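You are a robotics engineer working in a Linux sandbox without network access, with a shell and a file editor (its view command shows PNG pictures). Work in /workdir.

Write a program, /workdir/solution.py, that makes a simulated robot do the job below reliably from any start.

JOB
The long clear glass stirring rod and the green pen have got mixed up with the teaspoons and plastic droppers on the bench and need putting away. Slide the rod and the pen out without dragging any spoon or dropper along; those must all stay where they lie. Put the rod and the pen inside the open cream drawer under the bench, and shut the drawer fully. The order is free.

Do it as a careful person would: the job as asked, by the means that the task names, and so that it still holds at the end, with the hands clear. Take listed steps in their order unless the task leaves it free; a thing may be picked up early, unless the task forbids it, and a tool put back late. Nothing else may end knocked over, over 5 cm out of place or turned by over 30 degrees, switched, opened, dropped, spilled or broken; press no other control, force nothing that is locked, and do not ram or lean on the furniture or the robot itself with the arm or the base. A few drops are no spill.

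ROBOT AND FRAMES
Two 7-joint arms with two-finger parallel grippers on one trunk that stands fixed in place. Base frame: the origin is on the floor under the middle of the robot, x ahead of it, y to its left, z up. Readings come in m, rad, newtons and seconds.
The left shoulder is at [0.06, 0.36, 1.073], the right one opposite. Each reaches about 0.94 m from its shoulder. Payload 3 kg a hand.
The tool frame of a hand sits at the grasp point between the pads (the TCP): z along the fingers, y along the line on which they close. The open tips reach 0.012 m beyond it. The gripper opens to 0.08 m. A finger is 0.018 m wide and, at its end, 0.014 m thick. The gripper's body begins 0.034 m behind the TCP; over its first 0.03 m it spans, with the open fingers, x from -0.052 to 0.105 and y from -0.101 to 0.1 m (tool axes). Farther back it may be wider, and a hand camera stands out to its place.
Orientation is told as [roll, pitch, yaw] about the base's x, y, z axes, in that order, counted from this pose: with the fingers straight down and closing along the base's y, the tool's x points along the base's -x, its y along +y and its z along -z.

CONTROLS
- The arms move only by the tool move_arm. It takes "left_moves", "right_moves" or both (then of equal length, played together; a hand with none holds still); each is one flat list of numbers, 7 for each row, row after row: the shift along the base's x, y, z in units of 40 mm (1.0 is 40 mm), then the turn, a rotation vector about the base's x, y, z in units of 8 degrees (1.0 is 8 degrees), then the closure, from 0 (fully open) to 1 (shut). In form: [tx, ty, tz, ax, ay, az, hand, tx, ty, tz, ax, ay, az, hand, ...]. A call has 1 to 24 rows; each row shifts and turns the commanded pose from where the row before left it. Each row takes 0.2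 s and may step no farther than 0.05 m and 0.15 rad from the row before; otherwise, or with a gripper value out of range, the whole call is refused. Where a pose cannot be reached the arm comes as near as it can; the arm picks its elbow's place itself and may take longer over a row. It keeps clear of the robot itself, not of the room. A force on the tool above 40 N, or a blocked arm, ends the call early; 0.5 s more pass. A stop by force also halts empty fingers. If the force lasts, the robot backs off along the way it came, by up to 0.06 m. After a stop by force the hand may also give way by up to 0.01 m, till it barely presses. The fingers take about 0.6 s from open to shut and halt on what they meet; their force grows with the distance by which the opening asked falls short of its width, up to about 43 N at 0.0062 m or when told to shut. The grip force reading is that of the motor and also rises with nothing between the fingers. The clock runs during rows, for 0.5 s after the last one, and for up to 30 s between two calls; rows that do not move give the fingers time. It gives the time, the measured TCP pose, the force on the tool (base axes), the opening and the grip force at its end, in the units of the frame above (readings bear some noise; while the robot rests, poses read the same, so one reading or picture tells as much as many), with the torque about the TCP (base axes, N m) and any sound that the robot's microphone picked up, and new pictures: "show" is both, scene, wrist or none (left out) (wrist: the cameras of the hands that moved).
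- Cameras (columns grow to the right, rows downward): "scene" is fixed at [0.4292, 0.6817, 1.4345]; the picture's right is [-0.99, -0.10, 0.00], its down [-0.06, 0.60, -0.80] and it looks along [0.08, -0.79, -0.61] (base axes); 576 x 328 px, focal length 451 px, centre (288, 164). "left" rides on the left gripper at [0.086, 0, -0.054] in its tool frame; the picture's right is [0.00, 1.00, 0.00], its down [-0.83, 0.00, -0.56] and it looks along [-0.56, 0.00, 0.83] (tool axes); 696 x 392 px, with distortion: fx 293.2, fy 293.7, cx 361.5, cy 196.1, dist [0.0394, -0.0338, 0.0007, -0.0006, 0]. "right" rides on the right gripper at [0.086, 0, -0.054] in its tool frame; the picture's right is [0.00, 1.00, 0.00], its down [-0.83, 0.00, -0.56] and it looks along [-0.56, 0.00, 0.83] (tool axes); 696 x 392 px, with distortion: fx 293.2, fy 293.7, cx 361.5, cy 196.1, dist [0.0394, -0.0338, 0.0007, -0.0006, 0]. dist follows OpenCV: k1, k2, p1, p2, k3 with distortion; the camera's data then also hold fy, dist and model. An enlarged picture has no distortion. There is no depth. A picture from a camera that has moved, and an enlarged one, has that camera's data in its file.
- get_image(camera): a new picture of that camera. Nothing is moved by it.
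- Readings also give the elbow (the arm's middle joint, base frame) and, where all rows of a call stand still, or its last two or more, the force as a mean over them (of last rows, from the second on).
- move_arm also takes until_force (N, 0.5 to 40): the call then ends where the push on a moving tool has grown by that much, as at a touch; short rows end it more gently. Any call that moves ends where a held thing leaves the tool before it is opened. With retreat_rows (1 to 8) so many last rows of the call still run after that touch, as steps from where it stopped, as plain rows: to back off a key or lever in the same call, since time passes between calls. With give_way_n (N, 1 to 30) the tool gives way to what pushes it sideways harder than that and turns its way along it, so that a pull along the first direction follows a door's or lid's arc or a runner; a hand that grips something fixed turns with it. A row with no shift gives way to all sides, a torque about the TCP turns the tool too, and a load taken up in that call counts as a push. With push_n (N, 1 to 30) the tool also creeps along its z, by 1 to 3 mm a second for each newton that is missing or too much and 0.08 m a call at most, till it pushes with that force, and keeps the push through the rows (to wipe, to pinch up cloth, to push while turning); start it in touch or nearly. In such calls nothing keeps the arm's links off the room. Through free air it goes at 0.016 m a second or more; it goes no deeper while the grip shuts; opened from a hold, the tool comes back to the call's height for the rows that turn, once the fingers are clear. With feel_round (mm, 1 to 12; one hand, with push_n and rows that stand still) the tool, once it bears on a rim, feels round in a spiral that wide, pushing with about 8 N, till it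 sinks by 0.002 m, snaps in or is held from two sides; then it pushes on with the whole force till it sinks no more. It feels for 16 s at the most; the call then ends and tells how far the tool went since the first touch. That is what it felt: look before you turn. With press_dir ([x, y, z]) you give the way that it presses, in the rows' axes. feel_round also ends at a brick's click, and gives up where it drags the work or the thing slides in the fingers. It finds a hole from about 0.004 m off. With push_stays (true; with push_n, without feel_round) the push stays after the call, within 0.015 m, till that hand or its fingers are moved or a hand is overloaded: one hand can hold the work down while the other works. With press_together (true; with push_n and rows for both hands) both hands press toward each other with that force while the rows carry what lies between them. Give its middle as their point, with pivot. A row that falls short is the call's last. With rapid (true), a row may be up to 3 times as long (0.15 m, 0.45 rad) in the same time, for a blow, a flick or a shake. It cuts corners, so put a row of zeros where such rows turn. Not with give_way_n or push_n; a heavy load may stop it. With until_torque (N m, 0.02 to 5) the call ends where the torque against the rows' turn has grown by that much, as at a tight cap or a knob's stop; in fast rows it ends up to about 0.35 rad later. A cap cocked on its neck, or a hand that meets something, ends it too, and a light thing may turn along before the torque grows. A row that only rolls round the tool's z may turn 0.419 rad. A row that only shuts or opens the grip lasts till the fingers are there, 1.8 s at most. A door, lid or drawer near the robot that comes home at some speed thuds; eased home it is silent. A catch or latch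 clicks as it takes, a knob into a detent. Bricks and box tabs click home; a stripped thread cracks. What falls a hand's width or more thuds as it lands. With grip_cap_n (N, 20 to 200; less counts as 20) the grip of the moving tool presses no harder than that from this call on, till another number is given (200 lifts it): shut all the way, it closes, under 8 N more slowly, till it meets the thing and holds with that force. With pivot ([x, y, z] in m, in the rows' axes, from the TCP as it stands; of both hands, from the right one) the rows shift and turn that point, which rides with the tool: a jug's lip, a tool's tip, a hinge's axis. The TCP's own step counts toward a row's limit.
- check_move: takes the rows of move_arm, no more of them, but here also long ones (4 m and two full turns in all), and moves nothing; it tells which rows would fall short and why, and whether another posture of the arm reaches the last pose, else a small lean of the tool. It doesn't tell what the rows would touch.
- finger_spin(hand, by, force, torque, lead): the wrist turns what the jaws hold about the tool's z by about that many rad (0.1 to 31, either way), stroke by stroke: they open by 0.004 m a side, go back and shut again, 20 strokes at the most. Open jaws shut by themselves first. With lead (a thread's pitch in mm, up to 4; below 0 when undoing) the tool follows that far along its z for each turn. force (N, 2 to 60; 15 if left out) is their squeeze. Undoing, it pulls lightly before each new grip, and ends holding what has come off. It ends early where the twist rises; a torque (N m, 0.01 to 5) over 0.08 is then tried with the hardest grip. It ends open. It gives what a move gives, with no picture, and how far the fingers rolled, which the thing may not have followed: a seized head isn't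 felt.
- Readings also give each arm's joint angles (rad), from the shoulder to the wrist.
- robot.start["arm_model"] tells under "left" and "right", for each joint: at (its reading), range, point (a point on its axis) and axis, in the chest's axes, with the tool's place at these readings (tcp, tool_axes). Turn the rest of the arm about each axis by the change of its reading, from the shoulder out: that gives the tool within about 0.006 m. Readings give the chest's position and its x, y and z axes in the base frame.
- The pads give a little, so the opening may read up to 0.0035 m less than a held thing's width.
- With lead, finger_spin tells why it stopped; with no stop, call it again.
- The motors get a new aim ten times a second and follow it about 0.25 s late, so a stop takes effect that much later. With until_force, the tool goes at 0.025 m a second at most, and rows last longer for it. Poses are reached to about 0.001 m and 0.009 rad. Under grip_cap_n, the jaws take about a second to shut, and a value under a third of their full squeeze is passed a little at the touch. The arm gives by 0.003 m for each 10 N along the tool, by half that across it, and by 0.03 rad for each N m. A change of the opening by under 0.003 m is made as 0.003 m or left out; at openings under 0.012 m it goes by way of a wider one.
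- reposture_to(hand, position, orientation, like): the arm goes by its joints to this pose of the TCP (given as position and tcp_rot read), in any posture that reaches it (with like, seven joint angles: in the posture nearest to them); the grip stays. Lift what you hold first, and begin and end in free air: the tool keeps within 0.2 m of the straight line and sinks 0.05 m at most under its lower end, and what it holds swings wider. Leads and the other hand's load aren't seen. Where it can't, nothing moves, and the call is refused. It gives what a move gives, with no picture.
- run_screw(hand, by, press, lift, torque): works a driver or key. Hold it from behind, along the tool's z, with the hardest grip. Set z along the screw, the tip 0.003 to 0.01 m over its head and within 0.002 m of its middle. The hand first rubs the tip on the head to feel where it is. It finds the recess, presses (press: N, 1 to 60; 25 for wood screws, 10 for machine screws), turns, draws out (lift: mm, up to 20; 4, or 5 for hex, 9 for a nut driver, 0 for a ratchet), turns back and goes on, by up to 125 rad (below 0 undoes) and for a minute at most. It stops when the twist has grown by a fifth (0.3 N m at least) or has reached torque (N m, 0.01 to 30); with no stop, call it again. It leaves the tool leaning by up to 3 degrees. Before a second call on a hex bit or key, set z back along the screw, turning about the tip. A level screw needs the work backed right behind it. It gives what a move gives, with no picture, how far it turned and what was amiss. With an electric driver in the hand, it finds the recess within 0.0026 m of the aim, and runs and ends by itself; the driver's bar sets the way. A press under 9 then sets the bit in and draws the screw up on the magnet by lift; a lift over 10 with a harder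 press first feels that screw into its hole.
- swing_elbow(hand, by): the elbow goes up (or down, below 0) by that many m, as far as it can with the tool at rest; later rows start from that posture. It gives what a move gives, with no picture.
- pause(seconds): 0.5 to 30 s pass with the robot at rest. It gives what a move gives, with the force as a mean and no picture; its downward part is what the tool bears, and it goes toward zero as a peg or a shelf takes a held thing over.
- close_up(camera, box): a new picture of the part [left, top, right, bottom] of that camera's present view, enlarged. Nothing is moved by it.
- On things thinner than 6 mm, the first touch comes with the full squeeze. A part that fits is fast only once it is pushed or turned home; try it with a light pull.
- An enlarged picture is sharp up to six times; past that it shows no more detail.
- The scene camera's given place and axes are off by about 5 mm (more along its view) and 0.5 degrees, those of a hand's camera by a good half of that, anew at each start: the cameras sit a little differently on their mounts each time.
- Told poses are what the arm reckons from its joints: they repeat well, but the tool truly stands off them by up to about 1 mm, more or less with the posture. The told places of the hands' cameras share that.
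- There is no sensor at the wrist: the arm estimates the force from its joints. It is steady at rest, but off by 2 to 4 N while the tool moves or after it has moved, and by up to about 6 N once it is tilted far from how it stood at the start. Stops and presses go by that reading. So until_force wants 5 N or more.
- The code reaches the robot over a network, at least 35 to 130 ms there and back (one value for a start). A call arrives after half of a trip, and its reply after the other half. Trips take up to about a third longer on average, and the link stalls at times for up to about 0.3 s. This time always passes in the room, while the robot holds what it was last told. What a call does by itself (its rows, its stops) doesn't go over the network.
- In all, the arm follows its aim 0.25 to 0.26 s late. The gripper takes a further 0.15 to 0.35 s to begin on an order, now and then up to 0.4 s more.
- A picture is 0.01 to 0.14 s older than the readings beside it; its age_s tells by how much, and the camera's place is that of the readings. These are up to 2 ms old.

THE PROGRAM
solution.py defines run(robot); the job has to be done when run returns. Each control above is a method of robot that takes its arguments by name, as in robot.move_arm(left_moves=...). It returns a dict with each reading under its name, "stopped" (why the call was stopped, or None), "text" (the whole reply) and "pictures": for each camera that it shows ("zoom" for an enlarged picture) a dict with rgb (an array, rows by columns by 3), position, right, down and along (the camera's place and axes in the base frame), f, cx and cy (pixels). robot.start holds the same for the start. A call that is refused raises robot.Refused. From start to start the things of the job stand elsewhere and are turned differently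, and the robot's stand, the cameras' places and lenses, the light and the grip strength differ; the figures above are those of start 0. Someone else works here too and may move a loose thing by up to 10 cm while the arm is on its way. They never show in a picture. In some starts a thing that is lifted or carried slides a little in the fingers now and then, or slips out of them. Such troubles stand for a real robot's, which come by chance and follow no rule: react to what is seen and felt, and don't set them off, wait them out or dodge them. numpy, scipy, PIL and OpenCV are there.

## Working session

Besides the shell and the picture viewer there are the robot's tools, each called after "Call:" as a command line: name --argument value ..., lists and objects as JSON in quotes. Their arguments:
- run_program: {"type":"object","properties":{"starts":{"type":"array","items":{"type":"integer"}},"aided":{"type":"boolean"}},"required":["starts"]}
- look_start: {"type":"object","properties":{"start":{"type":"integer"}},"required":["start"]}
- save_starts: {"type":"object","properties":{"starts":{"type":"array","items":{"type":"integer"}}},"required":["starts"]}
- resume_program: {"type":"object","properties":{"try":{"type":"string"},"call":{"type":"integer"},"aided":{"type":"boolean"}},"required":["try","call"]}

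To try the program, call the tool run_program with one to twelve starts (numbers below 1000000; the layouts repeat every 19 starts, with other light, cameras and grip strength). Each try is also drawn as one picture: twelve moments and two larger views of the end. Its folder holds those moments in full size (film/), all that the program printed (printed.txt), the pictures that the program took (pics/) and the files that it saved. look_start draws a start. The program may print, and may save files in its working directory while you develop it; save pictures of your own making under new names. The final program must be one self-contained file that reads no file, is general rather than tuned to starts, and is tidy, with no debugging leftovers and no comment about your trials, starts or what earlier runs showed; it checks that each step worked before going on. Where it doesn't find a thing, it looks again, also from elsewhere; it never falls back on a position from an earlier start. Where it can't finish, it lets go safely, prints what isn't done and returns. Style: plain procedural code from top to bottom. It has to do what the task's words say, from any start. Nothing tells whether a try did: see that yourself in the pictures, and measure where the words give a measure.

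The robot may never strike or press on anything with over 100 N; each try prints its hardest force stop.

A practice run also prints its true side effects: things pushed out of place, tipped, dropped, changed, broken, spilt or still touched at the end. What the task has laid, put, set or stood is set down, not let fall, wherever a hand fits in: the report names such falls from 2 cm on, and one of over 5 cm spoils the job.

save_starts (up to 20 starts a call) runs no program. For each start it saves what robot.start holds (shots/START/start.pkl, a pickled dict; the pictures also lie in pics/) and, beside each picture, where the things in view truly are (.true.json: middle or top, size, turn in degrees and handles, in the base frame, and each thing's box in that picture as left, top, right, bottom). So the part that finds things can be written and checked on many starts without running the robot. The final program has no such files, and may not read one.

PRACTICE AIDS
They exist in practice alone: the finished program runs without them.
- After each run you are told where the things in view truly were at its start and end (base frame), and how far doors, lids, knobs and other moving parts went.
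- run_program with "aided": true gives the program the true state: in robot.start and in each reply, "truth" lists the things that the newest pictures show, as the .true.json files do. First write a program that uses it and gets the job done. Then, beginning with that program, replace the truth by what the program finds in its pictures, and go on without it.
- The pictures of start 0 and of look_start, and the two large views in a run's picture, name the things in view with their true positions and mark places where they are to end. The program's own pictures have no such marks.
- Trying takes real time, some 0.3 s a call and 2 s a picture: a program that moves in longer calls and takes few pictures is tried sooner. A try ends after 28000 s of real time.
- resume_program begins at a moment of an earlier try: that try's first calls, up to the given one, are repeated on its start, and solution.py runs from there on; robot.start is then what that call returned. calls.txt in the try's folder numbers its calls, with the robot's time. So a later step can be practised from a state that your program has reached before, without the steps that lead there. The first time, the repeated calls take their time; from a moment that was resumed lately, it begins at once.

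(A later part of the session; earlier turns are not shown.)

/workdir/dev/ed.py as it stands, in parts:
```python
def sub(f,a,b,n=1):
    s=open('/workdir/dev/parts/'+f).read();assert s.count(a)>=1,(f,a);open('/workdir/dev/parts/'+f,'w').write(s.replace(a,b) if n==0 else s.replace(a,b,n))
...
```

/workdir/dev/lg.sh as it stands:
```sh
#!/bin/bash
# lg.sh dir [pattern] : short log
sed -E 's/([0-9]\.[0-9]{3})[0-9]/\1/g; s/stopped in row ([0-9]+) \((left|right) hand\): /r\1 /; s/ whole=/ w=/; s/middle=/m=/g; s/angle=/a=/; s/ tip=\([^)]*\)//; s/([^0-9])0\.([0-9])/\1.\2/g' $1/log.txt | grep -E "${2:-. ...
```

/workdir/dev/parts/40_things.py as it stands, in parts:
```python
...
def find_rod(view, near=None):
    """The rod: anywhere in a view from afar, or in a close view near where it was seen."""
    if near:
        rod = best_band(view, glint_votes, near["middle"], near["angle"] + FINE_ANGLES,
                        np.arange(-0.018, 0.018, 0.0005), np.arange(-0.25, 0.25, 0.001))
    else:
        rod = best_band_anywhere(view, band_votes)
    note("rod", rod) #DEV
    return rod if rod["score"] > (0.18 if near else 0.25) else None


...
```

```bash
cd /workdir/dev; cat parts/80_drawer.py parts/90_run.py parts/99_dev.py; cat build.py
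```

```text
# ---------------------------------------------------------------- the drawer

def measure_drawer(job):
    """Look how far the drawer stands out; give the picture."""
    for u, v in DRAWER_VIEWPOINTS:
        if go_to_look(job, (u, v, 0.97, 0, 0.15)):
            picture = look(job)
            out = find_drawer(picture)
            if out is not None:
                job["drawer_out"] = out
                return picture
    raise Trouble("the drawer is not to be seen")


def shows_in_drawer(job, name):
    """Look whether the thing lies on the drawer's floor."""
    picture = measure_drawer(job)
    out, front = job["drawer_out"], 0.03 if name == "rod" else 0
    area = (INSIDE_U - out + front, STOCK_U - out - 0.02, 0.008 - INSIDE_HALF, INSIDE_HALF - 0.008)
    view = top_view(picture, area, FLOOR_Z + 0.004, [BENCH_TOP, UNDER_BENCH] + drawer_boxes(out))
    if view is None:
        return False
    if name == "pen":
        return find_barrel(view) is not None
    note("in drawer", best_band_anywhere(view, crease_votes)) #DEV
    return best_band_anywhere(view, crease_votes)["score"] > 0.2


def rim_pose(out, inside):
    """Where shut fingers touch the top of the drawer's front, from inside or outside."""
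    u = FRONT_U - out + (FRONT_THICK + 0.009 if inside else -0.009)
    return np.array([u, 0, FRONT_TOP - 0.004, 0, 0.2 if inside else 0])


def shove_front(job, out):
    """Draw the drawer out or push it in to there, by the top of its front."""
    pull = out > job["drawer_out"]
    start = rim_pose(job["drawer_out"], pull) + [0.015 if pull else -0.015, 0, 0, 0, 0]
    end = rim_pose(out, pull)
    if not send_handiest(job, [changed(start, z=HOVER_Z), start, end], 0):
        raise Trouble("no hand gets at the drawer")
    hand = job["hand"]
    arrive(job, hand, [changed(start, z=FRONT_TOP + 0.025)])
    if move(job, hand, [start], 0.005, until_force=10):
        raise Trouble("the fingers landed on the drawer's front")
    move(job, hand, [end], 0.005, until_force=38)
    note("shove", job["now"]["stopped"], present_pose(job, hand), job["now"][hand + "_ft_force"]) #DEV
    job["drawer_out"] = out + end[0] - present_pose(job, hand)[0]
    away = changed(end, u=present_pose(job, hand)[0] + (0.008 if pull else -0.008))
    arrive(job, hand, [away, changed(away, z=HOVER_Z)])


def make_room(job):
    """See to it that the drawer stands out far enough for a hand to go down into it."""
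    plate = to_bench(job, np.array([[PLATE[1], y, 0] for y in np.linspace(*PLATE[2:4], 99)]))
    nearest = plate[np.abs(plate[:, 1]) < FRONT_HALF + 0.02, 0].max(initial=-1)
    wanted = min(ROOMY, FRONT_U - nearest - 0.015)
    measure_drawer(job)
    if job["drawer_out"] < wanted - 0.012:
        shove_front(job, wanted)
        measure_drawer(job)
    note("room", job["drawer_out"], wanted) #DEV
    if job["drawer_out"] < wanted - 0.012:
        raise Trouble("the drawer has not come out far enough")


def way_to_drawer(job, hand, goal):
    """Poses that keep the thing low over the bench or the drawer for as long as may be."""
    start = present_pose(job, hand)
    needed = min(0.012, clearance(job, hand, [start]) - 0.002)
    most = max(0.8, strain(job, hand, start), strain(job, hand, goal))
    for lane in (0.022, 0.0, -0.04, goal[0]):
        along = changed(start, u=min(lane, start[0]))
        for v in (goal[1], np.clip(start[1], -0.13, 0.13)):
            way = [along, changed(along, v=v), changed(goal, yaw=start[3]), goal]
            if (clearance(job, hand, subdivide([start, *way], 0.015, 0.1)) >= needed
                    and max(strain(job, hand, pose) for pose in way) <= most):
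                return way
    raise Trouble("there is no clear way to the drawer")


def lay_in_drawer(job, name, grasp):
    """Carry the thing over the drawer, set it down on the drawer's floor and leave it there."""
    hand = grasp["hand"]
    over = drawer_pose(job, name, hand, grasp["side"], grasp["middle"], present_pose(job, hand)[2])
    low = changed(over, z=FLOOR_Z + TIP + 0.02)
    spot = changed(low, u=max(low[0], -0.095)) if name == "pen" else low
    note("down", clearance(job, hand, subdivide([over, low], 0.01, 1)), clearance(job, hand, [spot])) #DEV
    if clearance(job, hand, subdivide([over, low, spot], 0.01, 1)) < 0.003:
        raise Trouble("the hand has no room in the drawer")
    carry(job, hand, name, way_to_drawer(job, hand, over), 0.03)
    carry(job, hand, name, [low, spot], 0.025)
    if not -0.005 < touch_down(job, hand, spot, FLOOR_Z) < 0.017 or not holds(job, hand, name):
        raise Trouble(f"the {name} did not come down on the drawer's floor")
    set_fingers(job, hand, 0.03, by=0.005)
    job["load"] = NO_LOAD
    arrive(job, hand, [spot, low], 0.02)
    arrive(job, hand, [changed(over, z=HOVER_Z)])


def handle_pose(out, v):
    """Where shut fingers touch the handle; near the bench the hand leans back to clear it."""
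    lean = np.interp(out, [0.03, AJAR], [-0.45, -0.3])
    u = HANDLE_U - out - (HANDLE_RADIUS + FINGER_WIDE / 2) / np.cos(lean)
    return np.array([u, v, HANDLE_Z, 0, lean])


def press_handle(job, force):
    """Ease the drawer in by its handle, till the push has grown by that much at its stop."""
    v = np.clip(to_bench(job, np.zeros(3))[1], -0.025, 0.025)
    start, near, home = (handle_pose(out, v) for out in (job["drawer_out"] + 0.025, 0.03, 0))
    if not send_handiest(job, [changed(start, z=HOVER_Z), start, home], 0):
        raise Trouble("no hand gets at the drawer's handle")
    hand = job["hand"]
    arrive(job, hand, [start])
    way = [near, handle_pose(0.012, v)] if job["drawer_out"] > 0.012 else [start]
    if not move(job, hand, way, 0.005, until_force=38):
        note("push1", job["now"]["stopped"], present_pose(job, hand) - home, job["now"][hand + "_ft_force"], job["now"][hand + "_joint angles"]) #DEV
        move(job, hand, [handle_pose(-0.02, v)], 0.0016, until_force=force)
    note("push2", job["now"]["stopped"], present_pose(job, hand) - home, job["now"][hand + "_ft_force"]) #DEV
    job["drawer_out"] = max(0, home[0] - present_pose(job, hand)[0])
    away = handle_pose(job["drawer_out"] + 0.08, v)
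    arrive(job, hand, [away, changed(away, u=away[0] - 0.02, z=HOVER_Z)])


def shut_drawer(job, force):
    """Push the drawer in by its front while the hand has room, and then home by its handle."""
    measure_drawer(job)
    if job["drawer_out"] > AJAR + 0.02:
        shove_front(job, AJAR)
    if job["drawer_out"] < AJAR + 0.03:
        press_handle(job, force)
    measure_drawer(job)
    if job["drawer_out"] > SHUT:
        raise Trouble(f"the drawer still stands out by {job['drawer_out']:.3f} m")


# ---------------------------------------------------------------- the job

def let_go(job):
    """Set down what the hand may still hold, and bring the hand up into free air."""
    hand, grasp = job["hand"], job["grasp"]
    held = len(job["load"]) and holds(job, hand, grasp["name"])
    if held and present_pose(job, hand)[2] > FLOOR_Z + TIP + 0.018:
        withdraw(job, hand)
        travel(job, hand, changed(grasp["pose"], z=HOVER_Z))
        touch_down(job, hand, grasp["pose"], BENCH_Z)
    if grasp and job["opening"][hand] == 0:
        set_fingers(job, hand, min(grasp["opening"], 0.03))
    job["load"], job["grasp"] = NO_LOAD, None
    withdraw(job, hand)


def put_away(job, name):
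    """Bring the thing from the bench into the drawer, unless it lies there already."""
    found = search_bench(job, name)
    if found is None:
        if shows_in_drawer(job, name):
            return
        raise Trouble(f"the {name} is not to be seen")
    thing, clutter = found
    note("found", name, thing, len(clutter)) #DEV
    sure = name in job["seen"] and lies_within(job["seen"][name], thing, 0.005, 0.015, 0.05)
    job["seen"][name] = thing
    grasp = hover_over(job, name, thing, clutter)
    job["grasp"] = grasp = line_up(job, name, thing, clutter, grasp, sure)
    note("grasp", grasp) #DEV
    take_hold(job, name, grasp)
    slide_out(job, name, grasp, clutter)
    lay_in_drawer(job, name, grasp)
    job["grasp"] = None


def succeeds(job, step, *what):
    """Try a step once; after a setback, leave the hand empty and in free air."""
    try:
        step(job, *what)
    except (Trouble, job["robot"].Refused) as trouble:
        print(f"Setback: {trouble}.")
        note("TROUBLE", trouble, job["now"]["time_s"], present_pose(job, job["hand"]), job["now"][job["hand"] + "_opening"], [l for l in job["now"]["text"].split("\n") if not l.startswith(("left", "right", "chest", "time"))]) #DEV
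        let_go(job)
        return False
    return True


def run(robot):
    start = robot.start
    job = {"robot": robot, "now": start, "hand": "left", "grasp": None, "load": NO_LOAD,
           "seen": {}, "drawer_out": 0.38, "opening": dict.fromkeys(HANDS, 0.08),
           "mount_error": {hand: camera_mount_error(start, hand) for hand in HANDS}}
    undone = {name: f"the {name} is not put away" for name in THINGS}
    undone["drawer"] = "the drawer is not shut"
    try:
        locate_bench(job)
        if not any(succeeds(job, make_room) for _ in range(3)):
            raise Trouble("there is no room to reach into the drawer")
        for name in [*THINGS, *THINGS]:
            if name in undone and any(succeeds(job, put_away, name) for _ in range(3)):
                del undone[name]
        note("check", shows_in_drawer(job, "pen"), shows_in_drawer(job, "rod")) #DEV
        if any(succeeds(job, shut_drawer, force) for force in (14, 22, 30)):
            del undone["drawer"]
    except (Trouble, robot.Refused) as trouble:
        print(f"Giving up: {trouble}.")
    if undone:
        print("Not done: " + "; ".join(undone.values()) + ".")
    else:
        print("The rod and the pen are in the drawer, and the drawer is shut.")




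def note(*items): #DEV
    def show(x): #DEV
        if isinstance(x, dict): return "{" + " ".join(f"{k}={show(v)}" for k, v in x.items()) + "}" #DEV
        if isinstance(x, (np.ndarray, list, tuple)): return "(" + " ".join(show(v) for v in x) + ")" #DEV
        if isinstance(x, (float, np.floating)): return f"{x:.4f}" #DEV
        return str(x).replace("the force on the tool changed by as much as was asked; the commanded pose now lies on the row's line, as far along as the tool got", "TOUCH") #DEV
    open("log.txt", "a").write(" ".join(show(x) for x in items) + "\n") #DEV
LOOKS = [] #DEV
def record(job, hand, reply, got): #DEV
    import pickle #DEV
    truth = {} #DEV
    for t in got.get("truth") or []: #DEV
        if "frame" in job and t["name"] in ("pen", "stirring rod"): #DEV
            truth[t["name"][-3:]] = [*to_bench(job, np.array(t["centre"])), (np.radians(t["yaw"]) - job["frame"][2]) % np.pi - np.pi / 2] #DEV
        if "drawer" in t["name"]: truth["out"] = t["now"] #DEV
    note("LOOK", len(LOOKS), hand, reply["time_s"], present_pose(job, hand) if "yaw" in job else "", truth) #DEV
    pickle.dump((job["frame"], job["mount_error"], hand, reply, truth), open(f"look{len(LOOKS):02d}.pkl", "wb")) #DEV
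    LOOKS.append(truth) #DEV
import glob,sys
src=''.join(open(f).read() for f in sorted(glob.glob('/workdir/dev/parts/*.py')))
dev='\n'.join(l for l in src.split('\n') if '#FINAL' not in l)
final='\n'.join(l.replace(' #FINAL','') for l in src.split('\n') if '#DEV' not in l).rstrip('\n')+'\n'
open('/workdir/dev/sol.py','w').write(dev)
if len(sys.argv)>1: open('/workdir/solution.py','w').write(final if sys.argv[1]=='final' else dev)
```

```bash
cd /workdir/dev; ls ../runs | tail -8; ./lg.sh ../runs/015_start32 "." 260 | grep -v "^rod\|^line" | head -70; cat ../runs/015_start32/printed.txt; cat exp.py
```

```text
014_start24
014_start25
014_start27
014_start36
015_start28
015_start29
015_start31
015_start32
PLAN 1
frame (.736 .071 .790) .791
LOOK 0 left 7.400 (-.030 .129 1.000 .001 -.119) {rod=(.049 .133 .803 -.004) out=.250 pen=(.050 .383 .805 -.004)}
frame (.736 .070 .787)
LOOK 1 left 9.700 (-.200 .050 .969 .002 .150) {rod=(.049 .133 .803 -.001) out=.250 pen=(.050 .383 .805 -.001)}
drawer .250 .860 .120
shove None (-.244 .000 .718 .003 .194) (8.500 9.800 -1.500)
LOOK 2 left 22.200 (-.199 .050 .970 .002 .148) {rod=(.049 .133 .803 -.001) out=.304 pen=(.050 .383 .805 -.001)}
drawer .305 .930 .140
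room .305 .310
LOOK 3 left 24.400 (-.029 .130 1.000 -.003 -.120) {rod=(.049 .133 .803 -.001) out=.304 pen=(.050 .383 .805 -.001)}
LOOK 4 left 27.400 (-.029 .386 1.000 -.003 -.120) {rod=(.049 .133 .803 -.001) out=.304 pen=(.050 .383 .805 -.001)}
found pen {m=(.054 .381) a=-.036 w=True} 4008
plan {name=pen hand=left side=-1 pose=(.048 .421 .813 -1.606 .000) opening=.041 room=.019 gap=.016 aside=.007 m=-.040 cost=1.801}
LOOK 5 left 31.900 (.049 .422 .850 -1.607 -.002) {rod=(.049 .133 .803 -.001) out=.304 pen=(.050 .383 .805 -.001)}
LOOK 6 left 33.300 (.052 .416 .850 -1.574 -.002) {rod=(.049 .133 .803 -.001) out=.304 pen=(.050 .383 .805 -.001)}
grasp {name=pen hand=left side=-1 pose=(.051 .416 .813 -1.568 .000) opening=.027 room=.017 gap=.019 aside=0 m=-.040 cost=1.106}
touch r16 TOUCH (.052 .416 .812 -1.572 -.002) (.500 -.700 -.100)
grip .010 22.800 (.051 .417 .813 -1.564 -.002)
slide (-.030 .000) (.012 .012 .012)
down .018 .013
SLIP pen stop (-.127 .060 .729 -1.571 .004)
MISS slip test (-.032 .000 .115 -.000 .004) (-.127 .060 .729 -1.571 .004) (.649 .827 -.094 1.789 .134 .534 -.312) .010 ()
TROUBLE the left hand did not get where it was sent (slip test) 53.300 (-.127 .060 .729 -1.571 .004) .010 ()
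touch r16 TOUCH (.021 .416 .813 -1.564 .000) (.500 .300 -.700)
LOOK 7 left 70.500 (-.031 .129 .999 -.002 -.126) {rod=(.049 .133 .803 -.001) out=.304 pen=(.021 .382 .805 -.001)}
LOOK 8 left 73.500 (-.031 .382 .999 -.003 -.126) {rod=(.049 .133 .803 -.001) out=.304 pen=(.021 .382 .805 -.001)}
found pen {m=(.024 .381) a=.003 w=True} 4056
plan {name=pen hand=left side=-1 pose=(.024 .381 .813 -1.567 .000) opening=.027 room=.034 gap=.038 aside=0 m=-.000 cost=.000}
LOOK 9 left 78.100 (.023 .380 .850 -1.566 -.004) {rod=(.049 .133 .803 -.001) out=.304 pen=(.021 .382 .805 -.001)}
LOOK 10 left 79.500 (.022 .376 .850 -1.588 -.003) {rod=(.049 .133 .803 -.001) out=.304 pen=(.021 .382 .805 -.001)}
grasp {name=pen hand=left side=-1 pose=(.023 .378 .813 -1.584 .000) opening=.027 room=.035 gap=.039 aside=0 m=-.000 cost=.000}
touch r17 TOUCH (.022 .377 .812 -1.586 -.003) (1.000 -.500 -1.500)
grip .008 24.300 (.023 .377 .813 -1.581 .002)
slide (-.000 -.025) (.012 .012 .012)
down .018 .013
touch r16 TOUCH (-.094 .059 .596 -1.570 -.002) (1.000 .300 1.000)
LOOK 11 left 114.800 (-.029 .129 1.000 .003 -.117) {rod=(.049 .133 .803 -.001) out=.304 pen=(-.096 .065 .588 -.001)}
found rod {m=(.050 .132) a=-.004 w=True score=.478} 3924
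plan {name=rod hand=left side=-1 pose=(.043 .159 .813 -1.575 .000) opening=.037 room=.013 gap=.044 aside=.007 m=-.026 cost=1.265}
LOOK 12 left 121.300 (.043 .159 .849 -1.572 .002) {rod=(.049 .133 .803 -.001) out=.304 pen=(-.096 .065 .588 -.001)}
LOOK 13 left 122.800 (.043 .159 .849 -1.572 .002) {rod=(.049 .133 .803 -.001) out=.304 pen=(-.096 .065 .588 -.001)}
grasp {name=rod hand=left side=-1 pose=(.043 .159 .813 -1.570 .000) opening=.037 room=.014 gap=.045 aside=.007 m=-.026 cost=1.196}
touch r17 TOUCH (.043 .158 .812 -1.572 .002) (.800 -.500 -.600)
grip .005 25.400 (.042 .159 .813 -1.565 .000)
slide (-.025 .000) (.012 .012 .012)
SLIP rod lift (.017 .160 .834 -1.567 .002)
MISS slip test (-.000 .000 -.010 .003 .002) (.017 .160 .834 -1.567 .002) (.785 .574 -.511 2.018 .449 .661 -.799) .000 ()
TROUBLE the left hand did not get where it was sent (slip test) 140.400 (.017 .160 .834 -1.567 .002) .000 ()
LOOK 14 left 147.300 (-.030 .130 1.000 -.001 -.120) {rod=(.018 .133 .804 -.001) out=.304 pen=(-.096 .065 .588 -.001)}
LOOK 15 left 151.100 (-.030 .379 .999 -.003 -.120) {rod=(.018 .133 .804 -.001) out=.304 pen=(-.096 .065 .588 -.001)}
LOOK 16 left 155.600 (-.030 .131 .999 -.001 -.122) {rod=(.018 .133 .804 -.001) out=.304 pen=(-.096 .065 .588 -.001)}
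LOOK 17 right 164.700 (-.030 -.080 1.000 -.000 -.122) {rod=(.018 .133 .804 -.001) out=.304 pen=(-.096 .065 .588 -.001)}
LOOK 18 right 168.400 (-.100 .250 1.000 -.000 -.124) {rod=(.018 .133 .804 -.001) out=.304 pen=(-.096 .065 .588 -.001)}
found rod {m=(.019 .133) a=.008 w=True score=.390} 4028
plan {name=rod hand=left side=-1 pose=(.018 .160 .813 -1.562 .000) opening=.023 room=.023 gap=.076 aside=0 m=-.026 cost=1.054}
LOOK 19 left 178.900 (.018 .159 .849 -1.562 -.002) {rod=(.018 .133 .804 -.001) out=.304 pen=(-.096 .065 .588 -.001)}
LOOK 20 left 180.300 (.017 .159 .849 -1.564 -.002) {rod=(.018 .133 .804 -.001) out=.304 pen=(-.096 .065 .588 -.001)}
grasp {name=rod hand=left side=-1 pose=(.018 .160 .813 -1.566 .000) opening=.023 room=.023 gap=.077 aside=0 m=-.026 cost=.554}
touch r17 TOUCH (.017 .160 .812 -1.571 -.002) (.400 -.400 -.800)
grip .005 26.900 (.018 .160 .812 -1.562 -.002)
slide (.000 -.025) (.012 .012 .011)
down .018 .018
SLIP rod lane (.017 .076 .845 -1.562 .000)
MISS slip test (.145 .058 .000 .008 .000) (.017 .076 .845 -1.562 .000) (2.627 -1.091 -2.047 1.644 -1.070 1.115 .117) .000 ()
TROUBLE the left hand did not get where it was sent (slip test) 199.600 (.017 .076 .845 -1.562 .000) .000 ()
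LOOK 21 left 206.500 (-.030 .130 .999 -.001 -.122) {rod=(.017 .050 .804 .015) out=.304 pen=(-.096 .065 .588 -.001)}
found rod {m=(.017 .048) a=.008 w=True score=.323} 3904
plan {name=rod hand=left side=-1 pose=(.017 .048 .813 -1.562 .000) opening=.023 room=.015 gap=.043 aside=0 m=-.000 cost=.928}
LOOK 22 left 212.200 (.017 .049 .849 -1.559 .003) {rod=(.017 .050 .804 .015) out=.304 pen=(-.096 .065 .588 -.001)}
Setback: the left hand did not get where it was sent (slip test).
Setback: the left hand did not get where it was sent (slip test).
Setback: the left hand did not get where it was sent (slip test).
Setback: the rod no longer lies where it was seen.
Setback: the left hand did not get where it was sent (slip test).
The rod and the pen are in the drawer, and the drawer is shut.

_play=play
PLAN=[]
def play(job,hand,rows,**options):
    # practice only: open the fingers part-way through a carry, to try the recovery
    if len(job["load"]) and PLAN and len(rows)>3 and job["opening"][hand]==0:
        name,kind=PLAN[0]
        p=present_pose(job,hand);g=aimed_pose(job,hand)
        hit={"lift":p[2]<.82 and g[2]>.83,"lane":p[2]>.83 and g[0]<-.05 and g[2]>.83,"down":p[2]>.83 and g[2]<.7,"stop":p[2]>.83 and g[2]<.7}[kind]
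        if name==job["grasp"]["name"] and hit:
            PLAN.pop(0);k={"lift":2,"lane":3,"down":len(rows)-4,"stop":5}[kind]
            _play(job,hand,rows[:k])
            if kind!="stop":
                r=np.zeros((3,7));r[:,6]=closure(.025);_play(job,hand,r);r[:,6]=1;_play(job,hand,r)
            job["aim"][hand]=told_pose(job["now"],hand);note("SLIP",name,kind,present_pose(job,hand))
            return "slip test"
    return _play(job,hand,rows,**options)
_run=run
def run(robot):
    k=int(abs(robot.start["left_position"][0])*1e4)%2
    PLAN.extend([[("pen","lift"),("pen","lane"),("pen","down"),("rod","stop"),("rod","lane")],[("pen","stop"),("rod","lift"),("rod","lane"),("rod","down")]][k])
    note("PLAN",k)
    _run(robot)
```

```bash
cd /workdir/dev; cat rep.sh; cat lg.sh; cat ed.py; grep -i "force" ../runs/015_start32/calls.txt | cut -c1-220 | head -20
```

```text
#!/bin/bash
# rep.sh runnumber : one line a start, plus oddities
for d in ../runs/$1_*; do echo "== ${d#../runs/} $(tail -1 $d/printed.txt | cut -c1-60) | $(./lg.sh $d 'LOOK' | grep 'out=.[23]' | tail -1 | sed 's/.*{//')"; ./lg.sh $d "MISS|HOLD|TROUBLE|passed its|EMPTY False|check.*False" 330; done
#!/bin/bash
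# lg.sh dir [pattern] : short log
sed -E 's/([0-9]\.[0-9]{3})[0-9]/\1/g; s/stopped in row ([0-9]+) \((left|right) hand\): /r\1 /; s/ whole=/ w=/; s/middle=/m=/g; s/angle=/a=/; s/ tip=\([^)]*\)//; s/([^0-9])0\.([0-9])/\1.\2/g' $1/log.txt | grep -E "${2:-.}" | cut -c1-${3:-200}
def sub(f,a,b,n=1):
    s=open('/workdir/dev/parts/'+f).read();assert s.count(a)>=1,(f,a);open('/workdir/dev/parts/'+f,'w').write(s.replace(a,b) if n==0 else s.replace(a,b,n))
def cut(f,a,b,new):
    s=open('/workdir/dev/parts/'+f).read();i=s.index(a);j=s.index(b,i) if b else len(s);open('/workdir/dev/parts/'+f,'w').write(s[:i]+new+s[j:])
```

```bash
cd /workdir/dev; ./lg.sh ../runs/015_start32 "." 300 | sed -n '/LOOK 22/,$p' | head -50; ls ../runs/015_start32; tail -60 ../runs/015_start32/calls.txt | cut -c1-200
```

```text
LOOK 22 left 212.200 (.017 .049 .849 -1.559 .003) {rod=(.017 .050 .804 .015) out=.304 pen=(-.096 .065 .588 -.001)}
rod {m=(.017 .085) a=.013 w=False score=.247}
line rod {m=(.017 .085) a=.013 w=False score=.247}
TROUBLE the rod no longer lies where it was seen 212.200 (.017 .049 .849 -1.559 .003) .079 ()
LOOK 23 left 217.700 (-.030 .130 1.000 .002 -.118) {rod=(.017 .050 .804 .015) out=.304 pen=(-.096 .065 .588 -.001)}
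rod {m=(.017 .048) a=.017 w=True score=.355}
found rod {m=(.017 .048) a=.017 w=True score=.355} 3904
plan {name=rod hand=left side=-1 pose=(.017 .048 .813 -1.553 .000) opening=.023 room=.015 gap=.043 aside=0 m=-.000 cost=.908}
LOOK 24 left 223.200 (.017 .048 .850 -1.553 .005) {rod=(.017 .050 .804 .015) out=.304 pen=(-.096 .065 .588 -.001)}
rod {m=(.017 .077) a=.008 w=False score=.269}
line rod {m=(.017 .077) a=.008 w=False score=.269}
LOOK 25 left 224.600 (.017 .048 .850 -1.560 .003) {rod=(.017 .050 .804 .015) out=.304 pen=(-.096 .065 .588 -.001)}
rod {m=(.017 .070) a=.008 w=False score=.274}
line rod {m=(.017 .070) a=.008 w=False score=.274}
grasp {name=rod hand=left side=-1 pose=(.017 .048 .813 -1.562 .000) opening=.023 room=.016 gap=.043 aside=0 m=-.000 cost=.891}
touch r18 TOUCH (.017 .047 .812 -1.560 .005) (1.900 .000 -.900)
grip .005 26.900 (.017 .048 .813 -1.560 -.004)
slide (.000 -.025) (.012 .012 .010)
down .018 .018
SLIP rod down (-.127 .001 .707 -1.574 -.010)
MISS slip test (.000 .001 .092 -.003 -.010) (-.127 .001 .707 -1.574 -.010) (2.857 -1.726 -1.773 1.403 -1.698 1.340 .363) .000 ()
TROUBLE the left hand did not get where it was sent (slip test) 247.700 (-.127 .001 .707 -1.574 -.010) .000 ()
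LOOK 26 left 255.800 (-.030 .130 1.000 .004 -.117) {rod=(-.127 .003 .587 -.001) out=.304 pen=(-.096 .065 .588 -.001)}
rod {m=(.004 -.176) a=-.004 w=False score=.020}
LOOK 27 left 260.100 (-.030 .380 1.000 .001 -.121) {rod=(-.127 .003 .587 -.001) out=.304 pen=(-.096 .065 .588 -.001)}
rod {m=(-.013 .240) a=.183 w=False score=.026}
LOOK 28 right 270.100 (-.030 -.079 .999 .003 -.120) {rod=(-.127 .003 .587 -.001) out=.304 pen=(-.096 .065 .588 -.001)}
rod {m=(.005 -.356) a=.004 w=False score=.097}
LOOK 29 right 274.600 (-.101 .251 1.000 .002 -.119) {rod=(-.127 .003 .587 -.001) out=.304 pen=(-.096 .065 .588 -.001)}
rod {m=(-.002 .695) a=.357 w=False score=.073}
LOOK 30 right 278.400 (-.100 .021 1.000 .003 -.120) {rod=(-.127 .003 .587 -.001) out=.304 pen=(-.096 .065 .588 -.001)}
rod {m=(.251 .264) a=-1.055 w=False score=.003}
LOOK 31 right 281.800 (-.200 .050 .970 .002 .146) {rod=(-.127 .003 .587 -.001) out=.304 pen=(-.096 .065 .588 -.001)}
drawer .304 1.010 .360
in drawer {m=(-.127 .003) a=.000 w=True score=.604}
LOOK 32 right 284.100 (-.200 .050 .969 .002 .152) {rod=(-.127 .003 .587 -.001) out=.304 pen=(-.096 .065 .588 -.001)}
drawer .304 1.020 .360
LOOK 33 right 285.600 (-.200 .050 .969 .002 .152) {rod=(-.127 .003 .587 -.001) out=.304 pen=(-.096 .065 .588 -.001)}
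drawer .304 1.020 .360
in drawer {m=(-.127 .005) a=.000 w=True score=.651}
check True True
LOOK 34 right 288.600 (-.199 .051 .969 .002 .152) {rod=(-.127 .003 .587 -.001) out=.304 pen=(-.096 .065 .588 -.001)}
drawer .304 1.000 .370
shove None (-.088 .000 .718 .002 .003) (-9.600 -6.800 2.400)
push1 None (-.017 .000 -.003 .003 .008) (-9.500 -7.900 -3.700) (.618 1.248 .007 1.326 .480 .148 -.630)
push2 r17 the force on the tool passed its limit at 40 N (the readings are from after the stop); the commanded pose is now the measured one (.002 -.000 -.005 .002 .012) (-2.000 .500 .000)
LOOK 35 right 323.800 (-.200 .049 .969 -.001 .145) {rod=(.178 .002 .587 -.001) out=.000 pen=(.208 .064 .588 -.001)}
drawer -.001 .520 .120
calls.txt
film
film.png
log.txt
look00.pkl
look01.pkl
look02.pkl
look03.pkl
look04.pkl
look05.pkl
look06.pkl
look07.pkl
look08.pkl
look09.pkl
look10.pkl
look11.pkl
look12.pkl
look13.pkl
look14.pkl
look15.pkl
look16.pkl
look17.pkl
look18.pkl
look19.pkl
look20.pkl
look21.pkl
look22.pkl
look23.pkl
look24.pkl
look25.pkl
look26.pkl
look27.pkl
look28.pkl
look29.pkl
look30.pkl
look31.pkl
look32.pkl
look33.pkl
look34.pkl
look35.pkl
pics
printed.txt
solution.py
134 224.6 s move_arm
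135 224.7 s get_image
136 227.8 s move_arm
137 228.8 s move_arm
138 233.0 s move_arm
139 234.0 s move_arm
140 236.6 s move_arm
141 238.2 s move_arm
142 239.6 s move_arm
143 242.1 s move_arm
144 244.1 s move_arm
145 245.7 s move_arm
146 247.7 s move_arm
147 249.4 s move_arm
148 252.1 s move_arm
149 252.2 s check_move
150 255.8 s move_arm
151 255.8 s get_image
152 257.9 s check_move
153 260.1 s move_arm
154 260.2 s get_image
155 265.2 s move_arm
156 265.3 s check_move
157 270.1 s move_arm
158 270.1 s get_image
159 271.8 s check_move
160 274.6 s move_arm
161 274.7 s get_image
162 276.3 s check_move
163 278.4 s move_arm
164 278.5 s get_image
165 280.4 s check_move
166 281.8 s move_arm
167 281.9 s get_image
168 283.1 s check_move
169 284.1 s move_arm
170 284.1 s get_image
171 284.4 s check_move
172 285.6 s move_arm
173 285.6 s get_image
174 286.8 s check_move
175 288.6 s move_arm
176 288.7 s get_image
177 288.9 s check_move
178 290.7 s move_arm
179 292.1 s move_arm
180 294.1 s move_arm
181 299.5 s move_arm
182 304.1 s move_arm
183 305.9 s move_arm
184 305.9 s check_move
185 307.3 s move_arm
186 309.1 s move_arm
187 314.5 s move_arm
188 315.5 s move_arm
189 319.5 s move_arm
190 321.9 s move_arm
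191 322.0 s check_move
192 323.8 s move_arm
193 323.9 s get_image
```

```bash
cd /workdir/dev; for d in ../runs/01[245]_*; do echo -n "${d#../runs/} "; ./lg.sh $d "push[12]" 75 | sed 's/the force on the tool passed.*/LIMIT/' | tr '\n' ' '; echo; done; ./lg.sh ../runs/015_start28 "plan|grasp|slide|SLIP" 200
```

```text
012_start0 push1 None (-.020 -.000 -.002 .000 .009) (-17.100 2.000 -1.900) push2 r20 TOUCH (.003 .000 -.003 .005 .012) (-1.200 2.000 1.100) 
012_start10 push1 None (-.021 -.001 -.000 .002 .004) (-12.600 1.500 .300) push2 r19 TOUCH (.000 -.001 .000 .002 .007) (-2.200 .300 -.900) 
012_start11 
012_start13 push1 None (-.022 .000 .000 .005 .007) (-5.000 -6.000 .500) push2 r21 TOUCH (.001 .001 .000 .008 .001) (-1.000 .500 1.200) 
012_start14 push1 None (-.022 -.001 -.001 .005 .003) (-19.900 2.300 .900) push2 r19 TOUCH (.001 -.001 -.001 .007 .005) (-3.200 .300 .700) 
012_start15 push1 None (-.023 .000 .000 .004 .009) (-19.300 -.200 .900) push2 r19 TOUCH (.001 .000 -.000 .006 .002) (-3.800 -.700 -.700) 
012_start18 
012_start4 push1 None (-.024 -.000 -.002 .004 .014) (-13.000 -10.800 -2.100) push2 r22 TOUCH (.003 -.000 -.004 .006 .017) (.300 .200 -1.900) 
012_start8 push1 None (-.019 .000 -.001 .002 .010) (-10.300 .900 -2.300) push2 r19 TOUCH (.002 .000 -.001 .005 .007) (.400 -1.500 .300) 
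012_start9 push1 None (-.018 .001 -.002 .005 .007) (-18.600 .500 -3.400) push2 r17 TOUCH (.001 .001 -.002 .005 .010) (-3.300 -.600 1.400) 
014_start11 push1 None (-.018 .000 -.001 -.000 .005) (-17.600 2.200 1.200) (.962 1.269  push2 r19 TOUCH (.001 -.000 -.001 -.000 .005) (-3.400 -1.600 .100) 
014_start18 push1 None (-.018 -.003 -.001 -.000 .010) (-13.100 4.000 -.200) (.908 1.171 push2 r18 TOUCH (.001 -.003 -.001 -.004 .005) (-2.500 2.700 -.300) 
014_start20 push1 None (-.014 -.001 -.003 .003 .006) (-7.400 -7.600 -2.400) (.679 1.220 push2 r15 TOUCH (.002 -.002 -.004 .003 .010) (-1.500 -1.600 -1.400) 
014_start21 push1 None (-.018 -.002 -.001 .000 .002) (-13.700 .800 -.300) (.871 1.164 - push2 r18 TOUCH (.002 -.002 -.002 .002 .005) (.000 -1.000 .400) 
014_start24 push1 None (-.017 .001 -.002 .000 .007) (-19.600 .400 -.100) (.941 1.271 -. push2 r15 TOUCH (.000 .001 -.002 .003 .008) (-.100 -1.400 .700) 
014_start25 push1 None (-.019 .000 -.002 .002 .009) (-14.500 4.800 -.800) (.979 1.089 - push2 r18 TOUCH (.001 .000 -.001 .003 .010) (-6.800 1.600 .000) 
014_start27 push1 None (-.021 -.001 -.003 .001 .005) (-17.300 2.500 -3.000) (.883 1.164 push2 r21 TOUCH (.003 -.002 -.004 .002 .007) (.400 -.800 -1.100) 
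014_start36 push1 None (-.017 -.000 -.000 -.002 .007) (-4.700 -8.400 -4.200) (.770 1.03 push2 r17 TOUCH (.000 -.001 -.000 -.003 .010) (-1.800 -3.000 -3.600) 
015_start28 push1 None (-.017 .000 -.001 .004 .010) (-18.900 -.600 -4.500) (2.508 -1.41 push2 r17 TOUCH (.001 .000 -.002 .005 .014) (-3.900 .200 -.700) 
015_start29 push1 None (-.018 -.001 -.001 .001 .015) (-16.100 2.900 -2.700) (.862 1.089 push2 r17 TOUCH (.002 -.001 -.001 .001 .021) (-2.200 .600 -1.200) 
015_start31 push1 None (-.016 -.000 -.002 .004 .010) (-9.700 .100 -3.300) (.637 1.009 - push2 r15 TOUCH (.001 .000 -.002 .005 .014) (-.200 -.800 -.800) 
015_start32 push1 None (-.017 .000 -.003 .003 .008) (-9.500 -7.900 -3.700) (.618 1.248  push2 r17 LIMIT 
plan {name=pen hand=left side=-1 pose=(.022 .338 .813 -1.609 .000) opening=.027 room=.019 gap=.042 aside=0 m=-.006 cost=.204}
grasp {name=pen hand=left side=-1 pose=(.020 .342 .813 -1.588 .000) opening=.027 room=.024 gap=.044 aside=0 m=-.013 cost=.255}
slide (-.000 -.025) (.012 .012 .012)
SLIP pen lift (.019 .317 .834 -1.584 -.002)
plan {name=pen hand=left side=-1 pose=(.021 .334 .813 -1.619 .000) opening=.027 room=.017 gap=.043 aside=0 m=-.026 cost=.590}
plan {name=pen hand=left side=-1 pose=(.038 .404 .813 -1.608 .000) opening=.027 room=.023 gap=.026 aside=0 m=-.000 cost=.184}
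grasp {name=pen hand=left side=-1 pose=(.036 .401 .813 -1.585 .000) opening=.027 room=.023 gap=.029 aside=0 m=-.000 cost=.184}
slide (-.015 .000) (.012 .012 .012)
SLIP pen lane (-.000 .345 .844 -1.584 -.005)
plan {name=rod hand=right side=1 pose=(.043 .031 .813 1.575 .000) opening=.037 room=.016 gap=.070 aside=.007 m=-.053 cost=1.980}
grasp {name=rod hand=right side=1 pose=(.044 .031 .813 1.570 .000) opening=.037 room=.015 gap=.069 aside=.007 m=-.053 cost=1.581}
slide (-.025 .000) (.012 .012 .012)
```

```bash
cd /workdir/dev; ./lg.sh ../runs/015_start32 "^rod|^LOOK" 120 | sed -n '/LOOK 14/,/LOOK 19/p'; for d in ../runs/01[245]_*; do ./lg.sh $d "found rod" 200 | sed 's/.*score=//; s/}.*//' | tr '\n' ' '; done
```

```text
LOOK 14 left 147.300 (-.030 .130 1.000 -.001 -.120) {rod=(.018 .133 .804 -.001) out=.304 pen=(-.096 .065 .588 -.001)}
rod {m=(.018 .132) a=.000 w=True score=.193}
LOOK 15 left 151.100 (-.030 .379 .999 -.003 -.120) {rod=(.018 .133 .804 -.001) out=.304 pen=(-.096 .065 .588 -.001)}
rod {m=(.018 .131) a=.008 w=False score=.286}
LOOK 16 left 155.600 (-.030 .131 .999 -.001 -.122) {rod=(.018 .133 .804 -.001) out=.304 pen=(-.096 .065 .588 -.001)}
rod {m=(.017 .131) a=.000 w=True score=.184}
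LOOK 17 right 164.700 (-.030 -.080 1.000 -.000 -.122) {rod=(.018 .133 .804 -.001) out=.304 pen=(-.096 .065 .588 -.001)}
rod {m=(.019 .141) a=.000 w=False score=.165}
LOOK 18 right 168.400 (-.100 .250 1.000 -.000 -.124) {rod=(.018 .133 .804 -.001) out=.304 pen=(-.096 .065 .588 -.001)}
rod {m=(.019 .133) a=.008 w=True score=.390}
LOOK 19 left 178.900 (.018 .159 .849 -1.562 -.002) {rod=(.018 .133 .804 -.001) out=.304 pen=(-.096 .065 .588 -.001)}
.504 .448 .428 .472 .416 .392 .414 .336 .410 .254 .486 .484 .361 .456 .268 .510 .510 .531 .421 .513 .494 .360 .277 .292 .510 .308 .327 .478 .390 .323 .355 
```

```bash
cd /workdir/dev; python3 - <<'E'
from ed import *
sub('80_drawer.py','for lane in (0.022, 0.0, -0.04, goal[0]):','for lane in (0.022, 0.016, 0.01, 0.0, -0.04, goal[0]):')
sub('40_things.py','(0.18 if near else 0.25)','(0.18 if near else 0.22)')
E
python3 build.py dev; python3 -c "import ast;ast.parse(open('/workdir/solution.py').read())"; grep -c "slip test" ../solution.py
```

```text
0
```

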